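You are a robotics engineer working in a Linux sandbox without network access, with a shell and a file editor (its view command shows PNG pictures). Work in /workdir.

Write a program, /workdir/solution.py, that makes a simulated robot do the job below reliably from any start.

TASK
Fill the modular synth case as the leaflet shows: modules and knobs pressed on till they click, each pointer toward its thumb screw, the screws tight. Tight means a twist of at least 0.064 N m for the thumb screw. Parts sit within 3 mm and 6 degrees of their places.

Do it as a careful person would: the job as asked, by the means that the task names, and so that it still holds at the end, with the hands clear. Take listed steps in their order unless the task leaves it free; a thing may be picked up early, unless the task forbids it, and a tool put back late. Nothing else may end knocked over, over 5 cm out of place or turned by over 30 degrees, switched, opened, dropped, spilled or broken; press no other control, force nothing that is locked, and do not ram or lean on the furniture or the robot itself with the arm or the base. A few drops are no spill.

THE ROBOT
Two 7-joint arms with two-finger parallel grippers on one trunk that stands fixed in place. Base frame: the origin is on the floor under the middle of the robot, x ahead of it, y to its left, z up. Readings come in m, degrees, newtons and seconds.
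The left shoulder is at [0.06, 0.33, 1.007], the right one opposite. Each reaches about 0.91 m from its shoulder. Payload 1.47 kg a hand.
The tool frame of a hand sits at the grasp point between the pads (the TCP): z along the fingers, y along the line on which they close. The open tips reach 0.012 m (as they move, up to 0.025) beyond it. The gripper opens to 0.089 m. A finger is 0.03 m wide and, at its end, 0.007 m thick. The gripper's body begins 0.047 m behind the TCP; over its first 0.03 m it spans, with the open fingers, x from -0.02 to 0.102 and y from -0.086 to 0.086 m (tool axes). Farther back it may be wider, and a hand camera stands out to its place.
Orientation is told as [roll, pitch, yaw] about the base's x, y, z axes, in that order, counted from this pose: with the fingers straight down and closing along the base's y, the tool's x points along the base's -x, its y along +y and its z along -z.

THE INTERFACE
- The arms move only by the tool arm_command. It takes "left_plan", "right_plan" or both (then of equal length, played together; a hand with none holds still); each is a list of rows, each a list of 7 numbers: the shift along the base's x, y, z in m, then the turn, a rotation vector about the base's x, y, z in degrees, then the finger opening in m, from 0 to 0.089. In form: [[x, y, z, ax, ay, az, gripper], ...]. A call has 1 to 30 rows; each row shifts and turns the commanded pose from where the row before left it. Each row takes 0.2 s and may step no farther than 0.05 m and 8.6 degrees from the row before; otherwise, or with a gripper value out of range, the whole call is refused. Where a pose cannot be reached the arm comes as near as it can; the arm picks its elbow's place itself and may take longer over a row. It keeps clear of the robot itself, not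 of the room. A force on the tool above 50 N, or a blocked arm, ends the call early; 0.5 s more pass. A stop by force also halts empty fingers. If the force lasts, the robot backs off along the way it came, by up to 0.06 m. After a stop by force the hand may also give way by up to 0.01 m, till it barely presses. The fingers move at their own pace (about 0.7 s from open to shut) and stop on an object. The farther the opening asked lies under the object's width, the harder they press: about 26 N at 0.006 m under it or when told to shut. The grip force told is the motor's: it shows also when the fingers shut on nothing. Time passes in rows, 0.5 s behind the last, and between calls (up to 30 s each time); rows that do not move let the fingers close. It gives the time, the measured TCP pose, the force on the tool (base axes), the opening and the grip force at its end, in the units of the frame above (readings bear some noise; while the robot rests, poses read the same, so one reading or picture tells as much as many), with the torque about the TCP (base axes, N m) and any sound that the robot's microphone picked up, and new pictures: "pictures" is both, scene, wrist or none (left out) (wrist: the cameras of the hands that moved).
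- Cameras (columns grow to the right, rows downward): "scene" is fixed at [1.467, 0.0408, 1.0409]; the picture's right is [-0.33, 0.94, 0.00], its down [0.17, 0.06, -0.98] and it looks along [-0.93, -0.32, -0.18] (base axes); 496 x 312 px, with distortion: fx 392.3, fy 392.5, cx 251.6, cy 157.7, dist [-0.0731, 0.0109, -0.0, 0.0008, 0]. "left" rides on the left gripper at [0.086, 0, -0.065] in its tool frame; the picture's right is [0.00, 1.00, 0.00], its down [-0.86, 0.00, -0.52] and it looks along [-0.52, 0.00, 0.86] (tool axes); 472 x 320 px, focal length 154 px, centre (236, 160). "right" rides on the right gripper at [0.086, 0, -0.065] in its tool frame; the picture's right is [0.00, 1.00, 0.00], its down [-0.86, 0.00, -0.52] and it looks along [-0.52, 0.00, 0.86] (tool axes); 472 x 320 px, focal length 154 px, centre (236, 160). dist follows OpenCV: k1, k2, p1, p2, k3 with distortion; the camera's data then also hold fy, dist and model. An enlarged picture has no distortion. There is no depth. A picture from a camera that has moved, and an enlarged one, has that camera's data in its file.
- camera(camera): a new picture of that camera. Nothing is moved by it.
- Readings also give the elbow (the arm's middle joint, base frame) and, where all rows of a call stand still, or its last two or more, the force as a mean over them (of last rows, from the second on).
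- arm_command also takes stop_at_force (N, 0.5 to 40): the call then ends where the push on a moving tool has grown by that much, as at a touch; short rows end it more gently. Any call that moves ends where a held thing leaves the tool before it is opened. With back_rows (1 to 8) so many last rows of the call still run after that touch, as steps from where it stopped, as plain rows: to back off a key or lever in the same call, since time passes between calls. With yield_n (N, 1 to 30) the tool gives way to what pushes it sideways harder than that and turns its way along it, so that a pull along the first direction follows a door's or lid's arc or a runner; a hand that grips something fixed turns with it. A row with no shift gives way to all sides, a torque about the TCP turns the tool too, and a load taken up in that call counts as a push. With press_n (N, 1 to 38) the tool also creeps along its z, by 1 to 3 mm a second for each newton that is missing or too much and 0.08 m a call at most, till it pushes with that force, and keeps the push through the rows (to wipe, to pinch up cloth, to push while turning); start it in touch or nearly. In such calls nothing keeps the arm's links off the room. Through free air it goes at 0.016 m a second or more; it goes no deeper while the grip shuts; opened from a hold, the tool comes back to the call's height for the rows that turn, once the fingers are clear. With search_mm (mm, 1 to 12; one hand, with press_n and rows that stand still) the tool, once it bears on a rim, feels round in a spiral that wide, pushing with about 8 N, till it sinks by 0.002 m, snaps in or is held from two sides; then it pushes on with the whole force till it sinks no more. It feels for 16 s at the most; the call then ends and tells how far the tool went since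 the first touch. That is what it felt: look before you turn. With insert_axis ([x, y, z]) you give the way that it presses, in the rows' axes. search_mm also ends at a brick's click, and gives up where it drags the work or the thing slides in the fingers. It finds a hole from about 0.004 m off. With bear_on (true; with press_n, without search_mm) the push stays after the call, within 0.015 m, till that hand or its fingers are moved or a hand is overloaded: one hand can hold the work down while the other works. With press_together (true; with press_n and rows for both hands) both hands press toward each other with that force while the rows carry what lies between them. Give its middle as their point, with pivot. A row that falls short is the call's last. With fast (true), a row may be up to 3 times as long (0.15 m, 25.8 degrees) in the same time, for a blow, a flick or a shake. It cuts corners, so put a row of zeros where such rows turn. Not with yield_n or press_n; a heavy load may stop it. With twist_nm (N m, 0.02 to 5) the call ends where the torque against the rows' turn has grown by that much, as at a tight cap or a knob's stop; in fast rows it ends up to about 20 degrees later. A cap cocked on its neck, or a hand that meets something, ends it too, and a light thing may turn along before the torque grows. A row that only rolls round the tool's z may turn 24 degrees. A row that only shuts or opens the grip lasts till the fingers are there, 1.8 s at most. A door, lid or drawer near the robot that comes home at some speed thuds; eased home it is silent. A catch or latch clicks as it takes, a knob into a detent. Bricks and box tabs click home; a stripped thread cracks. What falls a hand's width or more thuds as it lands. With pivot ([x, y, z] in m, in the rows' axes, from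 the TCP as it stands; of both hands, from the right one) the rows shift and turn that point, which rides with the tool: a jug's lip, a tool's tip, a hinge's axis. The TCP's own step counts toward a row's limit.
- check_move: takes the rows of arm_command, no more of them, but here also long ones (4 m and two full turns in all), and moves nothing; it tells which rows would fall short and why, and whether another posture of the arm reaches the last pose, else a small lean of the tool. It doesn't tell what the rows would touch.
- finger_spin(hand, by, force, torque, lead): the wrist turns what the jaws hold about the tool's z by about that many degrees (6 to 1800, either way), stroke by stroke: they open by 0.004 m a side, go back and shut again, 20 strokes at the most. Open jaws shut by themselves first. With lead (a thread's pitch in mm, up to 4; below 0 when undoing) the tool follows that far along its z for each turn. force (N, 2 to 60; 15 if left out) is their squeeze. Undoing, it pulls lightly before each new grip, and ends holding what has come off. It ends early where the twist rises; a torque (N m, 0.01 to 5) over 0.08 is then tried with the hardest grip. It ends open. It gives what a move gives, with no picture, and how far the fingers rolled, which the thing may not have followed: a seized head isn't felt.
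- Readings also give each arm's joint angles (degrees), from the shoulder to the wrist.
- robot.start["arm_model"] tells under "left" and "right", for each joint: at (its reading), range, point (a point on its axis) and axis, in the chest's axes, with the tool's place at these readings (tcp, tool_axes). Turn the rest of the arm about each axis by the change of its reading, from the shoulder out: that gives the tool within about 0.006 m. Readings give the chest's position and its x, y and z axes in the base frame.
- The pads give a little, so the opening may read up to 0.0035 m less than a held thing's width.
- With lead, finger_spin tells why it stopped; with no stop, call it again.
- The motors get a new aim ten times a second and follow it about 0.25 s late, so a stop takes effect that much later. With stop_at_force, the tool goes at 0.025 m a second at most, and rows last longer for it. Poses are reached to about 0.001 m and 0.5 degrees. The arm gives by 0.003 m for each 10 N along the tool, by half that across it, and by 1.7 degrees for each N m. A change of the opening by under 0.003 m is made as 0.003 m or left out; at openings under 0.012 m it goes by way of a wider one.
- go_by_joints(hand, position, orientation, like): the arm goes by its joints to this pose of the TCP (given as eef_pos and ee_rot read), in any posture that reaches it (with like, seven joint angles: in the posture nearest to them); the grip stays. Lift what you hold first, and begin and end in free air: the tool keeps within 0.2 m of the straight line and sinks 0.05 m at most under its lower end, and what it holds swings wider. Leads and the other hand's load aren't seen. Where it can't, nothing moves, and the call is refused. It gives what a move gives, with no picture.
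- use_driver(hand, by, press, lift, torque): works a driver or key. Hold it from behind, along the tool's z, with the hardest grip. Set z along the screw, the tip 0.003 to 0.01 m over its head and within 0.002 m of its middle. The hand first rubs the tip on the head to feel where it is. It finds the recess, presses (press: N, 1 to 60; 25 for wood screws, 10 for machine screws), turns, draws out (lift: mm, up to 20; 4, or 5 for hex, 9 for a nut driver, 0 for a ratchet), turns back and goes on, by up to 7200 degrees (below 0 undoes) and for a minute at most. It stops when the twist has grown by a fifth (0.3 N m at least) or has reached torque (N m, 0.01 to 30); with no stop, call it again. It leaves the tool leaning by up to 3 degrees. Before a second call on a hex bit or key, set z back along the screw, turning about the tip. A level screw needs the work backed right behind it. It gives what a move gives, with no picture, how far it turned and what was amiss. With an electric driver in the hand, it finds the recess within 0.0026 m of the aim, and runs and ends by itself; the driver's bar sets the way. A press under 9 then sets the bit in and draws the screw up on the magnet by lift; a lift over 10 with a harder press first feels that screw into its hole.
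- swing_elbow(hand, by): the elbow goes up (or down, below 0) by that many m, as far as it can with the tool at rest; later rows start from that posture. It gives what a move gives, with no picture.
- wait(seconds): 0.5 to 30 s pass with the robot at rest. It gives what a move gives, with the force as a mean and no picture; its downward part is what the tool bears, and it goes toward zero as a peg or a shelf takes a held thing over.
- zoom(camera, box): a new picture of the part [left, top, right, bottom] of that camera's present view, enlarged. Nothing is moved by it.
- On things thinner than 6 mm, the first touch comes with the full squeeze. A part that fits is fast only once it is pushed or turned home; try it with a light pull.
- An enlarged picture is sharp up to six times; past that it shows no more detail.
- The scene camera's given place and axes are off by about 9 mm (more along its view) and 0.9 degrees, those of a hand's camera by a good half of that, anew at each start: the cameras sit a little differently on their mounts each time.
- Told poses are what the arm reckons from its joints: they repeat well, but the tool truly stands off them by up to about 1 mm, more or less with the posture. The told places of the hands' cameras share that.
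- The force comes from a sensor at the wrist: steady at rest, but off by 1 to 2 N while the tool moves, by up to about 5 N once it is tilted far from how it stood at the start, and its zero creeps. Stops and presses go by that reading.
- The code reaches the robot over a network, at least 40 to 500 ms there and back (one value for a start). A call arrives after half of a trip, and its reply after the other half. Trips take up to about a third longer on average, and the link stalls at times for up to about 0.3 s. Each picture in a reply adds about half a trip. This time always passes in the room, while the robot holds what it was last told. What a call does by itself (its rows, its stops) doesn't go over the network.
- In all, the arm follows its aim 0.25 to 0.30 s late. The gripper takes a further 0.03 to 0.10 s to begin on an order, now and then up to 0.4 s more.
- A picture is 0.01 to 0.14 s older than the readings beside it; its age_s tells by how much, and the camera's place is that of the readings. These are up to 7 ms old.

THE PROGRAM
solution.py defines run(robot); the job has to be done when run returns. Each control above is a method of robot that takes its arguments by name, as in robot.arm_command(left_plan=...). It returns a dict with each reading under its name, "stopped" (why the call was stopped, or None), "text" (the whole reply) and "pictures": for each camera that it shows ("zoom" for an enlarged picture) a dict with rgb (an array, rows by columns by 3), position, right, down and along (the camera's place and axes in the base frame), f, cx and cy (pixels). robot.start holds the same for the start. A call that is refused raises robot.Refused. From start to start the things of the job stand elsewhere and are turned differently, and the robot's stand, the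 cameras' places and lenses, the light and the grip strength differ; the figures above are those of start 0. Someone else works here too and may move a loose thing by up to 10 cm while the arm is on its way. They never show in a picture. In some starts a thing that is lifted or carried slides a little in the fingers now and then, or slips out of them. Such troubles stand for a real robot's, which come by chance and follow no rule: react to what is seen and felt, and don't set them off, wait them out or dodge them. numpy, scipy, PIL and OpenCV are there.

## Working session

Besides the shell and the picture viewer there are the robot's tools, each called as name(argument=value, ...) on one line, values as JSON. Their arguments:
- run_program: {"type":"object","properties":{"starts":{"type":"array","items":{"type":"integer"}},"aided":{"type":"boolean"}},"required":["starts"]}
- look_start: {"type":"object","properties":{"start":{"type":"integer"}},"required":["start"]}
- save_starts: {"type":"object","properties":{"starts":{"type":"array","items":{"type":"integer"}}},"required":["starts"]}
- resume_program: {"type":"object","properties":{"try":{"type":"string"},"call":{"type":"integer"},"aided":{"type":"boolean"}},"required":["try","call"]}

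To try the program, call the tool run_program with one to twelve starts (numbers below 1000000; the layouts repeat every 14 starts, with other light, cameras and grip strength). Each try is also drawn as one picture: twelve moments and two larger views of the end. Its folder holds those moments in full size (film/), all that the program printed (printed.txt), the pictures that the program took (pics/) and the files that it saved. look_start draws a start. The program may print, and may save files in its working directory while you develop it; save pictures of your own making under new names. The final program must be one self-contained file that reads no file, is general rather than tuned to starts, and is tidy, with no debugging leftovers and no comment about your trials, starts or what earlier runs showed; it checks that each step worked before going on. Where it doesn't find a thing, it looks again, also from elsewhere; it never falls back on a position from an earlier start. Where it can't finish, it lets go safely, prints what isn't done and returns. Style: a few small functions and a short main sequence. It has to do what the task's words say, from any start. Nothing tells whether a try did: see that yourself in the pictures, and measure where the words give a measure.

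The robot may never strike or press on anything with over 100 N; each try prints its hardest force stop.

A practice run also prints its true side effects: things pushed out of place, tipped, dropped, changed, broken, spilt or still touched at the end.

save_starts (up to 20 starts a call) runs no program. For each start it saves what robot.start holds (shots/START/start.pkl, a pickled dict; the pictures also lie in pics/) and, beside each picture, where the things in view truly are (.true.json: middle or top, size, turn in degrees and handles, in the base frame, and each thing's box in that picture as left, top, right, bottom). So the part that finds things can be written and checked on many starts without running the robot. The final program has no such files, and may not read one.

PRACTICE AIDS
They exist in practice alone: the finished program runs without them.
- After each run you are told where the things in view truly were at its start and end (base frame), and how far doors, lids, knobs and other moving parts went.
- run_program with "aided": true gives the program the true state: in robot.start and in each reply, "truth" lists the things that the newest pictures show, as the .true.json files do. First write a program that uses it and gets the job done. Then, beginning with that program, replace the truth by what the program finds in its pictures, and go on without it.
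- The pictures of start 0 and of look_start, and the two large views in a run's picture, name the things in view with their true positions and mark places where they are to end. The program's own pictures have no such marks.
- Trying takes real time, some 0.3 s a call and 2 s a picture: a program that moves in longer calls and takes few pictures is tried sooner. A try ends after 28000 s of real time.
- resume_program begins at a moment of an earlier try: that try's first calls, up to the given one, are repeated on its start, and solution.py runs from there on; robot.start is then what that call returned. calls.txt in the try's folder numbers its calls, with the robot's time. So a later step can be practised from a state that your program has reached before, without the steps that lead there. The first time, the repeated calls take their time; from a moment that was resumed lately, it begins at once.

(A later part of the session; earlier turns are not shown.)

```bash
cd /workdir; cat src/00_head.py src/10_shapes.py src/20_vision.py
```

```text
"""Fills the modular synth case with the right arm. Lengths are in mm, angles in degrees."""
from contextlib import suppress
from functools import cache
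from itertools import islice, product

import cv2
import numpy as np
from numpy.linalg import inv, norm
from scipy.ndimage import gaussian_filter1d, maximum_filter1d
from scipy.spatial import ConvexHull
from scipy.spatial.transform import Rotation


class Trouble(Exception):
    """A step did not work."""


# ---------------------------------------------------------------- poses

X, Y, Z = np.eye(3)
DOWN = np.diag([1., -1, -1, 1])


def pose(point=(0, 0, 0), axes=np.eye(3)):
    T = np.eye(4)
    T[:3, :3], T[:3, 3] = axes, point
    return T


def shift(x=0, y=0, z=0):
    return pose((x, y, z))


def twist(v):
    return pose(v[:3], Rotation.from_rotvec(v[3:], degrees=True).as_matrix())


def turn(axis, angle):
    return twist(np.r_[0, 0, 0, axis * angle])


def put(T, points):
    return np.asarray(points) @ T[:3, :3].T + T[:3, 3]


def gap(A, B):
    """The shift and the turn that lead from pose A to pose B, in the base's axes."""
    spin = Rotation.from_matrix(B[..., :3, :3] @ np.swapaxes(A[..., :3, :3], -1, -2))
    return np.concatenate([B[..., :3, 3] - A[..., :3, 3], spin.as_rotvec(degrees=True)], -1)


def near(A, B, distance, angle):
    d = gap(A, B)
    return norm(d[:3]) < distance and norm(d[3:]) < angle


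def heading(v):
    return np.degrees(np.arctan2(v[1], v[0]))


def lean(azimuth, tilt, roll=0):
    """Tool axes with the fingers tilted from straight down toward the azimuth."""
    return turn(Z, azimuth) @ turn(Y, -tilt) @ turn(Z, roll) @ DOWN


# ---------------------------------------------------------------- shapes

def block(x, y, z, bevel=0):
    """Corners of a box; a single number is a half size about zero."""
    spans = np.array([(-s, s) if np.isscalar(s) else s for s in (x, y, z)], float)
    corners = np.array(list(product(*spans)))
    inward = np.sign(spans.mean(1) - corners) * bevel
    return np.vstack([corners + inward * (1 - axis) for axis in np.eye(3)])


def circle(x, y, z, radius, n=24):
    a = np.arange(n) * 2 * np.pi / n
    return np.c_[x + radius * np.cos(a), y + radius * np.sin(a), np.full(n, z)]


def lathe(*profile, y=0):
    return np.vstack([circle(0, y, z, radius, 24 if radius > 4 else 12) for radius, z in profile])


def line(a, b, step=3, faces=(Z, -Z)):
    """Edge samples: place, direction and the normals of the two faces that meet there."""
    a, b = np.array(a, float), np.array(b, float)
    n = max(1, round(norm(b - a) / step))
    places = a + (np.arange(n)[:, None] + .5) / n * (b - a)
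    return np.stack([places, *(np.tile(v, (n, 1)) for v in ((b - a) / norm(b - a), *faces))], 1)


def loop(points, step=3):
    return np.vstack([line(a, b, step) for a, b in zip(points, np.roll(points, 1, 0))])


class Shape:
    """Convex solids (colour, corners), with the edges of the sharp ones and with the marks that are printed on them."""

    def __init__(self, sharp, blunt=(), marks=(), step=3, most=99):
        self.colours, hulls = zip(*((colour, ConvexHull(corners)) for colour, corners in (*sharp, *blunt)))
        self.planes = [np.unique(h.equations.round(6), axis=0) for h in hulls]
        self.frames = np.array([pose((h.max_bound + h.min_bound) / 2) for h in hulls])
        self.halves = np.array([(h.max_bound - h.min_bound) / 2 for h in hulls])
        self.corners = np.vstack([h.points[h.vertices] for h in hulls])
        self.middle = (self.corners.max(0) + self.corners.min(0)) / 2
        self.radius = norm(self.corners - self.middle, axis=1).max()
        edges = [np.zeros((0, 4, 3)), *marks]
        for hull in hulls[:len(sharp)]:
            normals = hull.equations[:, :3]
            for (i, k), j in np.ndenumerate(hull.neighbors):
                if i < j and normals[i] @ normals[j] < .9999:
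                    a, b = hull.points[np.delete(hull.simplices[i], k)]
                    edges.append(line(a, b, max(step, norm(b - a) / most), normals[[i, j]]))
        self.edges = np.vstack(edges)

    def crossings(self, starts, ends):
        """Where the lines from the starts (0) to the ends (1) enter and leave each solid."""
        spans = []
        for planes in self.planes:
            outside = starts @ planes[:, :3].T + planes[:, 3] + .15
            rate = (ends - starts) @ planes[:, :3].T + 1e-9
            spans.append([np.where(rate < 0, -outside / rate, -np.inf).max(1), np.where(rate > 0, -outside / rate, np.inf).min(1)])
        return np.swapaxes(spans, 0, 1)


def case_shape():
    marks = [loop(circle(x, SCREW_Y, 38, 1.65, 12)) for x in BAYS.values()]
    for s in (1, -1):
        marks += [line((-72, s * y, 38), (72, s * y, 38), 4) for y in (48.6, 66.7)]
        marks += [loop(circle(s * x, -51.3, 40.2, 4.65, 12)) for x in (85, 98.2)]
        marks += [line((s * 76.4, y - 7, 40), (s * 76.4, y + 7, 40)) for y in (57, -57)]
    cheeks = [('brown', block(x, 69, (0, 44), 1)) for x in ((-119, -107), (107, 119))]
    walls = [('grey', block(107, y, (0, 37.2))) for y in ((-66.7, -48.5), (48.5, 66.7))]
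    walls += [('black', block(x, 64.2, (0, 40))) for x in ((-107, -76.4), (76.4, 107))]
    walls += [(None, block((x - 2, x + 2), 48.5, (0, 34))) for x in DIVIDERS] + [(None, block(107, 60, (0, 8)))]
    return Shape(cheeks, walls, marks, 4)


def module_shape(colour, half, shaft):
    sharp = [('grey', block(half - 2.6, 45.5, (.15, 30))), (colour, block(half, 64.25, (30, 31.7))),
             ('black', block(13, (-26, -14), (31, 51.7), .9))]
    marks = [loop(circle(0, SCREW_Y, 31.7, 2.5, 12))]
    marks += [loop(circle(s * half * .44, -51.3, 31.8, 4.65, 12)) for s in (1, -1)]
    return Shape(sharp, [('grey', lathe((3, 32), (3, 46), y=SHAFT_Y))] * shaft, marks, 2, 16)


def knob_shape(colour):
    marks = [line((x, .8, 17.1), (x, 9.2, 17.1), .8) for x in (-.95, .95)] + [loop(circle(0, 0, 17, 9.2)), loop(circle(0, 0, 0, 3.2))]
    return Shape([(colour, lathe((9.8, 0), (9.8, 16), (9.2, 17)))], [('grey', block(1, (0, 9.2), (16, 17.2)))], marks, 2)


def finger_shape(x, y, z, radius):
    """A flat piece of a finger, its end at z with rounded corners."""
    rim = np.vstack([circle(s * (x - radius), z - radius, 0, radius, 16) for s in (1, -1)])[:, :2]
    return np.array([(u, v, w) for (u, w), v in product([*rim, (x, z - 38), (-x, z - 38)], y)])


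def finger_tip(opening):
    """How far the finger tips reach beyond the TCP."""
    return np.sqrt(55 ** 2 - (opening / 2 - 9) ** 2) - 29.7


@cache
def hand_shape(opening):
    y, z = opening / 2, finger_tip(opening)
    sharp, blunt = [], [block(26, 52, (-80, -46)), block(38, 52, (-150, -80)), block((-60, -30), 18, (-119, -80))]
    for side in ((1, 1, 1), (1, -1, 1)):
        sharp += [side * finger_shape(half, (y + a, y + b), z - back, r) for half, a, b, back, r in FINGER]
        blunt += [side * block(15, (y + 2, y + 20), (z - 66, z - 38)), side * block(8, (y + 15, y + 43), (z - 88, z - 46))]
    return Shape([('black', s) for s in sharp], [('black', s) for s in blunt], (), 1)


FINGER = [(14.6, 0, 1.5, 1, 3), (16, 1.5, 6.9, 0, 4), (8.5, 6.9, 12.9, 7.5, 7)]
WIDEST, GAPE, SPIN_REACH = 88, 9, 712
POSTURE_LIMITS = (-90, -40, -25, 30, -125, -35, -180), (90, 180, 25, 180, 125, 180, 180)
MIDDLE_POSTURE = np.array([25, 10, 0, 100, 0, 70])
SCREW_Y, SHAFT_Y, DIVIDERS = 56, 18, (-15.24, 25.4)
BAYS = {'oscillator': -45.72, 'noise': 5.08, 'filter': 50.8}
KNOBS = {'blue knob': 'oscillator', 'red knob': 'filter'}
SCREWS = ('screw 1', 'screw 2', 'screw 3')
LOOSE = ('case', *BAYS, 'block', *KNOBS, *SCREWS)
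SEATS = {**{name: ('case', shift(x, 0, 8)) for name, x in BAYS.items()},
         **{name: (module, shift(0, SCREW_Y, 31.7)) for name, module in zip(SCREWS, BAYS)},
         **{name: (module, shift(0, SHAFT_Y, 34.5)) for name, module in KNOBS.items()}}
SCREW = [('grey', lathe((7.3, 0), (7.9, .7), (7.9, 12.3), (7.3, 13))), ('steel', lathe((.9, -8), (1.9, -6.6), (1.9, 0)))]
SHAPES = {
    'leaflet': Shape([('grey', block(210, (0, 320), (-3, 0)))], [(None, block(208, (2, 318), (-150, -2)))], (), 8),
    'case': case_shape(),
    'oscillator': module_shape('blue', 30.3, True),
    'noise': module_shape('green', 20.15, False),
    'filter': module_shape('red', 25.2, True),
    'block': Shape([('brown', block(54, 18, (0, 16)))], (), [loop(circle(x, 0, 16, 2.6, 12)) for x in (-36, 0, 36)]),
    **{name: knob_shape(name.split()[0]) for name in KNOBS},
    **dict.fromkeys(SCREWS, Shape(SCREW, (), [loop(circle(0, 0, z, 7.25), .5) for z in (-.1, 13)], 1)),
    'fence': Shape([], [(None, block((-2000, 0), (0, 320), (-150, 0)))]),
    'wall': Shape([], [(None, block(2000, (193, 700), 2000))]),
    'table': Shape([], [(None, block(2000, 2000, (-500, -3)))]),
}
WRIST = Shape([], [(None, block(*spans)) for spans in (((70, 110), 22, (-100, -60)), ((30, 95), 10, (-150, -90)),
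                                                       (44, 44, (-230, -150)), (50, 50, (-295, -230)))])


def separation(frames, halves, things):
    """The least gap between the things (shape, pose) and each set of boxes (frames, half sizes); below zero they overlap."""
    if len(frames) > 200:
        return np.concatenate([separation(part, halves, things) for part in np.array_split(frames, 2)])
    others = inv(np.vstack([T @ shape.frames for shape, T in things]))
    sizes = np.vstack([shape.halves for shape, _ in things])
    middles = np.tensordot(frames[..., 3], others[:, :3], (-1, -1))
    gaps = norm(np.maximum(abs(middles) - sizes, 0), axis=-1) - norm(halves, axis=1)[:, None]
    i, j, k = np.nonzero(gaps < 20)
    R = others[k, :3, :3] @ frames[i, j, :3, :3]
    own = R.transpose(0, 2, 1)
    axes = np.concatenate([0 * own + np.eye(3), own, np.cross(np.eye(3)[:, None], own[:, None]).reshape(-1, 9, 3)], 1)
    spans = abs(axes @ middles[i, j, k, :, None]) - abs(axes) @ sizes[k, :, None] - abs(axes @ R) @ halves[j, :, None]
    lengths = norm(axes, axis=2)
    gaps[i, j, k] = np.where(lengths > .05, spans[..., 0] / (lengths + 1e-9), -99).max(1)
    return gaps.min((1, 2))


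def resting(shape, T):
    """The pose of a shape that is turned so and touches a level top under its middle."""
    return shift(*-put(T, shape.middle)[:2], -put(T, shape.corners)[:, 2].min()) @ T


def rests(name, teetering=False):
    """The ways in which a thing can rest on a level top, the usual one first; also those from which it tips into one of them."""
    if name == 'leaflet':
        return [turn(X, 56)]
    tilts = {**dict.fromkeys(SCREWS, [90, 180] + ([115] if teetering else [51, 0])),
             **dict.fromkeys(KNOBS, [0, 90, 180] + teetering * [25, 115]), **dict.fromkeys(BAYS, [0, 85, -85])}
    pitches = (name in BAYS) * ([-166 if name == 'noise' else -171] + teetering * [52, -52])
    return [resting(SHAPES[name], T) for T in (*(turn(Y, a) for a in tilts.get(name, [0])), *(turn(X, a) for a in pitches))]


# ---------------------------------------------------------------- fitting shapes to pictures

class View:
    """A picture of the hand's camera, with the camera's pose and the hand that may hide things in it."""

    def __init__(self, picture, camera, hand):
        self.rgb = picture['rgb'].astype(np.float32)
        self.f, self.centre = picture['f'], np.array([picture['cx'], picture['cy']]) - .5
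        self.camera, self.hand = camera, hand

    def pixels(self, points):
        p = put(inv(self.camera), points)
        return p[..., :2] / np.maximum(p[..., 2:], 1) * self.f + self.centre

    def shows(self, pixels):
        return ((pixels > 2) & (pixels < np.array(self.rgb.shape[1::-1]) - 3)).all(-1)

    def unhidden(self):
        """One at the pixels that the hand does not cover, else zero."""
        rows, columns = self.rgb.shape[:2]
        u, v = np.meshgrid(np.arange(4, columns, 8), np.arange(4, rows, 8))
        rays = put(self.camera, np.stack([u - self.centre[0], v - self.centre[1], 0 * u + self.f], -1).reshape(-1, 3))
        free = ~hidden(rays, self.camera[:3, 3], [self.hand]).reshape(u.shape)
        return cv2.resize(cv2.erode(free.astype(np.float32), np.ones((3, 3))), (columns, rows))

    def sample(self, pixels):
        return cv2.remap(self.rgb, pixels.astype(np.float32), None, cv2.INTER_LINEAR, borderMode=cv2.BORDER_REPLICATE)


def hidden(points, eye, things, beyond=0):
    """Whether the things cut the lines of sight to the points, or their sequels by that many lengths."""
    if len(points) > 4000:
        return np.concatenate([hidden(part, eye, things, beyond) for part in np.array_split(points, 2)])
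    cut = np.zeros(len(points), bool)
    for shape, T in things:
        enter, leave = shape.crossings(put(inv(T), points), put(inv(T), eye))
        cut |= (np.maximum(enter, -beyond) < np.minimum(leave, 1)).any(0)
    return cut


def outline(shape, T, eye, others=(), beyond=0):
    """The outline and the marks of a shape, as far as they can be seen from the eye."""
    rays = put(inv(T), eye) - shape.edges[:, 0]
    one, other = np.einsum('nfi,ni->fn', shape.edges[:, 2:], rays / norm(rays, axis=1)[:, None])
    edges = shape.edges[(one * other < 0) & ((one != -other) | (abs(one) > .3))]
    return edges[~hidden(put(T, edges[:, 0]), eye, [(shape, T), *others], beyond)]


def find_edges(view, T, edges, reach, dark):
    """Looks across each edge for the picture's own: gives its normal, its place along that, and its strength."""
    at, ahead, out = (view.pixels(put(T, edges[:, 0] + .1 * v)) for v in (0, edges[:, 1], edges[:, 2] + edges[:, 3]))
    along = (ahead - at) / (norm(ahead - at, axis=1)[:, None] + 1e-9)
    across = along[:, ::-1] * (-1, 1)
    across[((out - at) * across).sum(1) < 0] *= -1
    step = max(.5, reach / 12)
    offsets = np.arange(-16, 17) * step
    spots = at[:, None] + offsets[:, None] * across[:, None]
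    profile = np.mean([view.sample(spots + k * max(1, step) * along[:, None]) for k in range(-2, 3)], 0)
    slope = gaussian_filter1d(profile, max(1, .8 / step), axis=1, order=1)
    strength = np.maximum(slope.mean(2), 0) if dark else norm(slope, axis=2)
    peaks = (strength >= np.roll(strength, 1, 1)) & (strength >= np.roll(strength, -1, 1)) & (abs(offsets) <= reach)
    best = np.argmax(peaks * np.sqrt(strength) * np.exp(-(offsets / reach) ** 2), 1).clip(1, 31)
    a, b, c = (strength[np.arange(len(at)), best + k] for k in (-1, 0, 1))
    offset = offsets[best] + step * np.clip(.5 * (a - c) / np.minimum(a - 2 * b + c, -1e-6), -.5, .5)
    return across, (at * across).sum(1) + offset, peaks.any(1) * np.clip(b / 4, 0, 1)


def align(scene, spread, reaches):
    """Finds the unknowns that put the edges of shapes on those in the pictures, and the share of edges that agree.

    scene(x) lists (view, shape, pose, things that may hide it); spread tells how far each unknown may be from zero."""
    x, prior, share = np.zeros(len(spread)), np.diag(np.array(spread, float) ** -2), 0
    for reach in reaches:
        found = []
        for (view, shape, T, others), *nudged in zip(scene(x), *(scene(x + d) for d in np.eye(len(x)) * .01)):
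            eye, fingers = view.camera[:3, 3], shape is view.hand[0]
            edges = outline(shape, T, eye, others, 3 * fingers)
            edges = edges[view.shows(view.pixels(put(T, edges[:, 0])))]
            if len(edges) > 4:
                width = max(2, reach * view.f / norm(put(T, edges[:, 0].mean(0)) - eye))
                across, target, weight = find_edges(view, T, edges, width, fingers)
                places = np.array([(view.pixels(put(P, edges[:, 0])) * across).sum(1) for P in (T, *(n[2] for n in nudged))])
                found.append(((places[1:] - places[0]).T / .01, places[0] - target, weight, np.full(len(edges), width)))
        if not found:
            return x, 0
        J, miss, weight, width = (np.concatenate(v) for v in zip(*found))
        step = np.zeros(len(x))
        for softness in (.6, .6, .3, .3, .3):
            w = weight / (1 + ((miss + J @ step) / (softness * width)) ** 2) ** 2 / (width / 2) ** 2
            step = np.linalg.solve(J.T @ (J * w[:, None]) + prior, -J.T @ (w * miss) - prior @ x)
        x += step
        share = np.mean(np.minimum(2 * weight, 1) * (abs(miss + J @ step) < width / 2))
    return x, share


def fit(parts, T, views, others, spread, reaches, axes=np.eye(4)):
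    """Refines the pose of a thing made of parts (shape, pose on it); spread is told along and about the axes given."""
    frame = pose(put(T, parts[0][0].middle), axes[:3, :3])
    local = inv(frame) @ T

    def scene(x):
        things = [(shape, frame @ twist(x) @ local @ seat) for shape, seat in parts]
        return [(view, *thing, [view.hand, *things, *others]) for view in views for thing in things]

    x, share = align(scene, spread, reaches)
    return frame @ twist(x) @ local, share
```

```bash
cd /workdir; ./build.sh dev/trace.py; cat src/25_chart.py src/30_arm.py src/35_hand.py
```

```text
loads


# ---------------------------------------------------------------- searching the table

COLOURS = ('blue', 'red', 'green', 'brown', 'steel', 'grey', 'black')


def colour_shares(shade):
    """How much each pixel looks like each of the colours; shade is the logarithm of its ratio to white."""
    r, g, b = cv2.GaussianBlur(shade, (0, 0), 1).transpose(2, 0, 1)
    dark = -2.5 * (np.maximum(g, np.maximum(r, b)) + .85)
    plain = 1.5 - 6 * np.hypot(r - g, b - g)
    shares = (3 * (b - r - .42), 3 * (r - g - .35), 4 * (g - np.maximum(r, b)), 3 * np.minimum(g - b - .05, r - g + .1),
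              plain, np.minimum(plain, 1 - dark), np.maximum(dark, np.minimum(plain, dark + 1)))
    return np.clip(np.stack(shares, -1), 0, 1)


def level_grid(middle, size, cell):
    """Points that cover a level rectangle."""
    x, y = np.meshgrid(*(np.arange(-half, half, cell) for half in size), indexing='ij')
    return np.stack([x, y, 0 * x], -1) + middle


def rough_height(views, grid):
    """The height under the grid at which the fine patterns of all views lie on each other best."""
    def agreement(depth):
        patterns = []
        for view in views:
            pixels = view.pixels(grid - depth * Z)
            shade = np.log(view.sample(pixels).mean(2) + 10)
            fine = cv2.GaussianBlur(shade, (0, 0), .7) - cv2.GaussianBlur(shade, (0, 0), 1)
            patterns.append(np.tanh(300 * fine) * view.shows(pixels))
        return np.mean(np.sum(patterns, 0) ** 2 - np.sum(np.square(patterns), 0))

    return grid[0, 0, 2] - max(np.arange(120, 450, 8), key=agreement)


def top_view(shape, T, cell):
    """What a resting thing shows from above: some samples of its edges, and some spots of each of its colours."""
    random = np.random.default_rng(0)
    edges = shape.edges @ T[:3, :3].T + np.outer((1, 0, 0, 0), T[:3, 3])
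    edges = edges[((edges[:, 2, 2] > .02) != (edges[:, 3, 2] > .02)) & (abs(edges[:, 1, 2]) < .9) & (edges[:, 0, 2] < 64)]
    edges = random.permutation(edges[~hidden(edges[:, 0], 1e5 * Z, [(shape, T)])])[:80]
    corners = put(T, shape.corners)
    floor = random.uniform(corners.min(0), corners.max(0), (900, 3)) * (1, 1, 0)
    enter, leave = shape.crossings(put(inv(T), floor), put(inv(T), floor + Z))
    tops = np.where(enter < leave, leave, -1)
    points, colours = floor + tops.max(0)[:, None] * Z, np.array(shape.colours)[tops.argmax(0)]
    spots = {colour: points[(colours == colour) & (abs(points[:, 2] - 32) < 32)] for colour in COLOURS}
    least = 900 * 6 * cell ** 2 / np.ptp(corners[:, :2], axis=0).prod()
    return edges, {colour: points[:24] for colour, points in spots.items() if len(points) > least}


def overlap(plane, i, j):
    """The part of a plane that it still covers itself when it is shifted by some cells."""
    return plane[max(i, 0):plane.shape[0] + i, max(j, 0):plane.shape[1] + j]


class Chart:
    """What some views show of edges and colours, laid out on level planes over a grid on the table."""

    def __init__(self, views, grid, white):
        self.grid, self.cell = grid, norm(grid[0, 1] - grid[0, 0])
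        self.planes = np.zeros((17, len(COLOURS) + 2, *grid.shape[:2]), np.float32)
        seen = np.zeros_like(self.planes[:, :1])
        for view in views:
            shade = np.log((view.rgb + 8) / (white + 8))
            pictures = cv2.GaussianBlur(shade, (0, 0), .8), colour_shares(shade), view.unhidden()
            for layer in range(17):
                pixels = view.pixels(grid + 4 * layer * Z).astype(np.float32)
                shade, colours, shown = (cv2.remap(picture, pixels, None, cv2.INTER_LINEAR) for picture in pictures)
                dx, dy = (cv2.Sobel(shade, -1, k, 1 - k) for k in (0, 1))
                edge = np.stack([dx * dx - dy * dy, 2 * dx * dy, dx * dx + dy * dy]).sum(-1)
                shown = cv2.erode(shown, np.ones((3, 3)))
                self.planes[layer] += shown * np.vstack([colours.transpose(2, 0, 1), edge[:2] / (edge[2] + .3)])
                seen[layer] += shown
        self.planes /= seen + .1

    def match(self, shape, rest):
        """For each cell, the best agreement of a thing that rests there, and its yaw."""
        edges, spots = top_view(shape, rest, self.cell)
        size = self.grid.shape[:2]

        def mean(points, channel, weights=1):
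            total = np.zeros(size, np.float32)
            cells = np.rint(points / (self.cell, self.cell, 4)).astype(int).tolist()
            for (i, j, layer), weight in zip(cells, np.broadcast_to(weights, len(cells)) / len(cells)):
                part = overlap(total, -i, -j)
                cv2.scaleAdd(overlap(self.planes[layer, channel], i, j), weight, part, part)
            return total

        best, yaws = np.zeros(size), np.zeros(size)
        for yaw in np.linspace(0, 360, 2 * int(min(shape.radius, 140) / 2 + 8), endpoint=False):
            spin, double = turn(Z, yaw), np.radians(2 * (heading(edges[:, 1].T) + yaw))
            score = -mean(put(spin, edges[:, 0]), -2, np.cos(double)) - mean(put(spin, edges[:, 0]), -1, np.sin(double))
            for colour, points in spots.items():
                share = mean(put(spin, points), COLOURS.index(colour))
                if shape.radius < 30 and colour == shape.colours[0]:
                    share -= mean(put(spin, circle(*put(rest, shape.middle), shape.radius + 3, 16)), COLOURS.index(colour))
                score *= np.maximum(share + .05, 0) ** (1 / len(spots))
            yaws[score > best] = yaw
            best = np.maximum(best, score)
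        return best, yaws

    def candidates(self, shape, ways, free, apart):
        """The scores and poses at which a thing matches in the free cells, some way apart, the best first."""
        scores, yaws = np.swapaxes([self.match(shape, rest) for rest in ways], 0, 1)
        scores *= free
        while scores.max() > .05:
            k, *cell = np.unravel_index(scores.argmax(), scores.shape)
            place = self.grid[(*cell,)]
            yield scores.max(), shift(*place) @ turn(Z, yaws[(k, *cell)]) @ ways[k]
            scores[:, norm(self.grid - place, axis=2) < apart] = 0


def white_of(views):
    sample = np.vstack([view.rgb[::4, ::4].reshape(-1, 3) for view in views])
    return np.median(sample[sample.min(1) >= np.percentile(sample.min(1), 98)], 0)


# ---------------------------------------------------------------- the arm

class Linkage:
    """Forward and inverse kinematics of the right arm, for many postures at once."""

    def __init__(self, start):
        model = start['arm_model']['right']
        chest = pose(np.multiply(start['chest position'], 1000), np.transpose(start['chest axes']))
        self.at = np.array(model['at'])
        self.points = put(chest, np.multiply(model['point'], 1000))
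        self.axes = np.array(model['axis']) @ chest[:3, :3].T
        self.axes /= norm(self.axes, axis=1)[:, None]
        self.tool = chest @ pose(np.multiply(model['tcp'], 1000), np.transpose(model['tool_axes']))
        self.low, self.high = np.clip((np.array(model['range']) + (8, -8)).T, *POSTURE_LIMITS)
        self.shoulder = self.points[0]

    def forward(self, q):
        """The tool's poses, and the joints' places and axes."""
        T, points, axes = np.tile(np.eye(4), (len(q), 1, 1)), [], []
        for point, axis, angle in zip(self.points, self.axes, (q - self.at).T):
            points.append(T[:, :3, :3] @ point + T[:, :3, 3])
            axes.append(T[:, :3, :3] @ axis)
            T[:, :3, :3] = T[:, :3, :3] @ Rotation.from_rotvec(angle[:, None] * axis, degrees=True).as_matrix()
            T[:, :3, 3] = points[-1] - T[:, :3, :3] @ point
        return T @ self.tool, np.stack(points, 1), np.stack(axes, 1)

    def solve(self, goals, q=None):
        """Postures for the tool poses, near q or else with the elbow up, and whether they reach them."""
        rounds = 30 if q is None else 12
        q = self.guess(goals) if q is None else np.array(np.broadcast_to(q, (len(goals), 7)))
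        for left in range(rounds, -1, -1):
            T, points, axes = self.forward(q)
            error = gap(T, goals) * (1, 1, 1, 4, 4, 4)
            if not left:
                return q, norm(error, axis=1) < .5
            J = np.concatenate([np.cross(axes, T[:, None, :3, 3] - points) * np.pi / 180, 4 * axes], 2)
            push = (J @ error[..., None])[..., 0]
            J[((q <= self.low) & (push < 0)) | ((q >= self.high) & (push > 0))] = 0
            relax = -q * (0, 0, .15, 0, .03, 0, 0) * (left > 12)
            rest = error[..., None] - J.transpose(0, 2, 1) @ relax[..., None]
            step = relax + (J @ np.linalg.solve(J.transpose(0, 2, 1) @ J + .03 * np.eye(6), rest))[..., 0]
            q = np.clip(q + step / np.maximum(1, abs(step).max(1, keepdims=True) / 15), self.low, self.high)

    def guess(self, goals):
        """Rough postures, from the place of the wrist."""
        wrist = goals[:, :3, 3] - 247 * goals[:, :3, 2] - self.shoulder
        azimuth, distance = heading(wrist.T), norm(wrist, axis=1)
        bend = 2 * np.degrees(np.arccos(np.clip((distance + 76 * goals[:, 2, 2]) / 649, .3, .98)))
        q = np.zeros((len(goals), 7))
        q[:, 0], q[:, 3] = azimuth, bend + 23
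        q[:, 1] = 80 - np.degrees(np.arcsin(wrist[:, 2] / distance)) - .55 * bend
        q[:, 5] = 180 - q[:, 1] - q[:, 3]
        T, _, axes = self.forward(q)
        forearm, hinge = axes[:, 4], axes[:, 5]
        side, ahead = ((goals[:, :3, 2] * v).sum(1) for v in (hinge, np.cross(hinge, forearm)))
        sign = np.where((ahead < -abs(side) - .05) & (ahead > -.6), -1, 1)
        q[:, 4] = np.degrees(np.arctan2(sign * side, sign * ahead + .2))
        q[:, 5] = sign * np.degrees(np.arccos(np.clip((goals[:, :3, 2] * forearm).sum(1), -1, 1)))
        T, _, axes = self.forward(q)
        q[:, 6] = (gap(T, goals)[:, 3:] * axes[:, 6]).sum(1)
        return np.clip(q, self.low, self.high)


class Arm:
    """The right arm: its readings, its plain moves, its camera and what it knows of the things around it."""

    def __init__(self, robot):
        self.robot, self.linkage, self.sounds = robot, Linkage(robot.start), ''
        self.read(robot.start)
        self.lens = lens = robot.start['pictures']['right']
        axes = Rotation.from_matrix(np.transpose([lens['right'], lens['down'], lens['along']])).as_matrix()
        self.mount = inv(self.tool) @ pose(np.multiply(lens['position'], 1000), axes)
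        self.asked, self.failures = WIDEST, 0
        self.places, self.bases, self.fast, self.dead_ends = {}, {}, set(), []
        self.held = self.grasp = self.width = self.origin = self.white = self.grid = self.bench = None

    def read(self, reply):
        axes = Rotation.from_euler('xyz', reply['right_ee_rot'], degrees=True).as_matrix() * (-1, 1, -1)
        self.tool = pose(np.multiply(reply['right_eef_pos'], 1000), axes)
        self.opening = reply['right_gripper_width'] * 1000
        self.joints = np.array(reply['right_joint angles'])
        self.sounds += str(reply.get('heard') or '')
        return reply

    def do(self, control, **arguments):
        try:
            return self.read(getattr(self.robot, control)(**arguments))
        except self.robot.Refused as refusal:
            raise Trouble(f'{control} was refused: {refusal}')

    def follow(self, *path, pace=45, rest=0, **options):
        """Goes straight from pose to pose, and gives the last reply."""
        rows = []
        for A, B in zip((self.tool, *path), path):
            d = gap(A, B)
            n = int(max(norm(d[:3]) / pace, norm(d[3:]) / min(8, pace))) + 1
            rows += [[*d[:3] / n / 1000, *d[3:] / n, self.asked / 1000]] * n
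        rows += [[0] * 6 + [self.asked / 1000]] * rest
        for i in range(0, len(rows), 30):
            reply = self.do('arm_command', right_plan=np.array(rows[i:i + 30]).tolist(), **options)
            if reply['stopped']:
                break
        return reply

    def grip(self, opening):
        self.asked = opening
        self.follow(rest=1)

    def view(self, point, radius):
        """A picture that is enlarged to a ball round the point."""
        p = put(inv(self.tool @ self.mount), point)
        size, f = np.array(self.lens['rgb'].shape[1::-1]), self.lens['f']
        half = size / 2 * np.clip(2 * f * radius * norm(p) / p[2] ** 2 / size[1], 1 / 6, 1)
        middle = np.clip(p[:2] / p[2] * f + (self.lens['cx'], self.lens['cy']), half, size - half)
        picture = self.robot.zoom(camera='right', box=[*(middle - half).tolist(), *(middle + half).tolist()])
        return View(picture['pictures']['zoom'], self.tool @ self.mount, (hand_shape(round(self.opening, 1)), self.tool))

    def things(self, *but):
        return [(SHAPES[name], T) for name, T in self.places.items() if name not in (self.held, *but)]

    def riders(self, name):
        """The things that sit on a thing, and those that sit on them."""
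        return [rider for child, base in self.bases.items() if base == name for rider in (child, *self.riders(child))]

    def note(self, name, T):
        """Records the new place of a thing and of its riders."""
        for rider in self.riders(name):
            self.places[rider] = T @ inv(self.places[name]) @ self.places[rider]
        self.places[name] = T

    def outline(self, opening, load):
        """The frames and half sizes of the boxes round the hand and its load, and their corners, in the tool's axes."""
        parts = [(hand_shape(round(opening)), np.eye(4)), (WRIST, np.eye(4)), *([load] if load else [])]
        return [np.vstack(v) for v in zip(*((T @ shape.frames, shape.halves, put(T, shape.corners)) for shape, T in parts))]

    def load(self):
        return self.held and (SHAPES[self.held], inv(self.grasp))

    def cruise(self):
        """A height above the table that is clear of everything on it."""
        tops = [put(self.places[name], SHAPES[name].corners)[:, 2].max() for name in LOOSE if name in self.places and name != self.held]
        return max([0, *tops - self.places['table'][2, 3] - 60]) + 85

    def raised(self, tools, height=None):
        """The tool poses, lifted till the hand and its load are at a height above the table, or pass over everything."""
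        tools = np.array(tools)
        lowest = (tools[:, 2, :3] @ self.outline(self.asked, self.load())[2].T).min(1)
        tools[:, 2, 3] = np.maximum(tools[:, 2, 3], self.places['table'][2, 3] + (height or self.cruise()) - lowest)
        return tools

    def room(self, tools, q, opening, things, load=None):
        """The least gap between the things and the arm, at each tool pose with its posture."""
        frames, halves, _ = self.outline(opening, load)
        reached, joints, axes = self.linkage.forward(q)
        links = np.tile(np.eye(4), (len(q), 4, 1, 1))
        elbow, wrist = joints[:, 3] - 75 * axes[:, 3], joints[:, 5] + tools[:, :3, 3] - reached[:, :3, 3]
        links[..., :3, 3] = np.stack([elbow, (elbow + wrist) / 2, wrist, wrist - 50 * axes[:, 5] - 20 * axes[:, 4]], 1)
        frames = np.concatenate([tools[:, None] @ frames, links], 1)
        return separation(frames, np.vstack([halves, np.full((4, 3), 52)]), things)

    def rate(self, tools, opening, things):
        """The room at each tool pose, far below zero where it or the way down to it is out of reach, and the postures."""
        room = np.full(len(tools), -99.)
        if not len(tools):
            return room, np.zeros((0, 7))
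        high = self.raised(tools)
        high[:, 2, 3] = np.maximum(high[:, 2, 3], tools[:, 2, 3] + 90)
        q, good = self.linkage.solve(tools)
        if good.any():
            above, reached = self.linkage.solve(high[good], q[good])
            gaps = np.minimum(self.room(tools[good], q[good], opening, things), self.room(high[good], above, opening, things))
            room[good] = np.where(reached, gaps, -99)
        return room, q

    def move(self, *path, **options):
        stopped = self.follow(*path, **options)['stopped']
        if stopped:
            raise Trouble(f'a move was {stopped}')

    def settle(self, goal):
        """Goes the last short way to a pose, slowly and exactly."""
        if norm(gap(self.tool, goal)[3:]) > 6 and self.rate(goal[None], self.opening, self.things(*LOOSE))[0] < 0:
            raise Trouble('there is no room to turn the hand')
        for _ in range(3):
            self.move(goal, pace=8, rest=2, stop_at_force=10)
            if near(self.tool, goal, .7, .5):
                return
        if not near(self.tool, goal, 2.5, 1.5):
            raise Trouble('the hand did not get to its place')

    def skimming(self, path, q):
        """The path at the least heights that leave room, so that a load cannot fall far."""
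        levels = np.array([self.raised(shift(z=-999) @ path, height) for height in np.linspace(self.cruise(), 25, 7)])
        roomy = [self.room(level, q, self.opening, self.things(), self.load()) > 15 for level in levels[1:]]
        return levels[-maximum_filter1d(-np.cumprod(roomy, 0).sum(0), 3), range(len(path))]

    def route(self, goal):
        """Tool poses and postures along the short way of the joints to the goal, or round by the middle, high enough to be free."""
        (end,), _ = self.linkage.solve(self.raised([goal]))
        for detour in np.outer((0, .4, .8, 1.2), np.r_[MIDDLE_POSTURE - (self.joints + end)[:6] / 2, 0]):
            steps = max(max(abs(end - self.joints) + 3 * abs(detour)) / 7, norm(gap(self.tool, goal)[:2]) / (18 if self.held else 40))
            t = np.linspace(0, 1, int(steps) + 3)[:, None]
            q = self.joints + t * (end - self.joints) + 4 * t * (1 - t) * detour
            path = self.raised([self.tool, *self.linkage.forward(q[1:-1])[0], goal])
            room = self.room(path, q, self.opening, self.things(), self.load())
            if room.min() > min(12, room[0] - 2, room[-1] - 2):
                return path, q
        raise Trouble('there is no free way')

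    def untwist(self, tool, posture):
        """Sets the posture right where the arm has strayed from it far, or toward the wall, on its way to the tool pose."""
        (posture,), _ = self.linkage.solve(tool[None], posture)
        room, planned = self.room(np.array([tool, tool]), np.array([self.joints, posture]), self.opening, self.things(*LOOSE))
        if abs(self.joints - posture).max() > 20 or room < min(planned - 6, 45):
            angles = Rotation.from_matrix(tool[:3, :3] * (-1, 1, -1)).as_euler('xyz', degrees=True)
            with suppress(Trouble):
                self.do('go_by_joints', hand='right', position=(tool[:3, 3] / 1000).tolist(), orientation=angles.tolist(), like=posture.tolist())

    def travel(self, goal, skim=False):
        """Rises and goes, leg by leg, till the tool is at or over the goal."""
        path, q = self.route(goal)
        if skim:
            path = self.skimming(path, q)
        if not near(self.tool, path[0], 3, 1):
            self.move(path[0], pace=20 if self.held else 45)
        for leg in np.array_split(range(1, len(path)), 1 + abs(np.diff(q, axis=0)).max(1).sum() // 22):
            self.move(*path[leg], rest=2)
            self.untwist(path[leg[-1]], q[leg[-1]])
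        if not near(self.tool, path[-1], 5, 3):
            raise Trouble('the hand did not get to its place')
```

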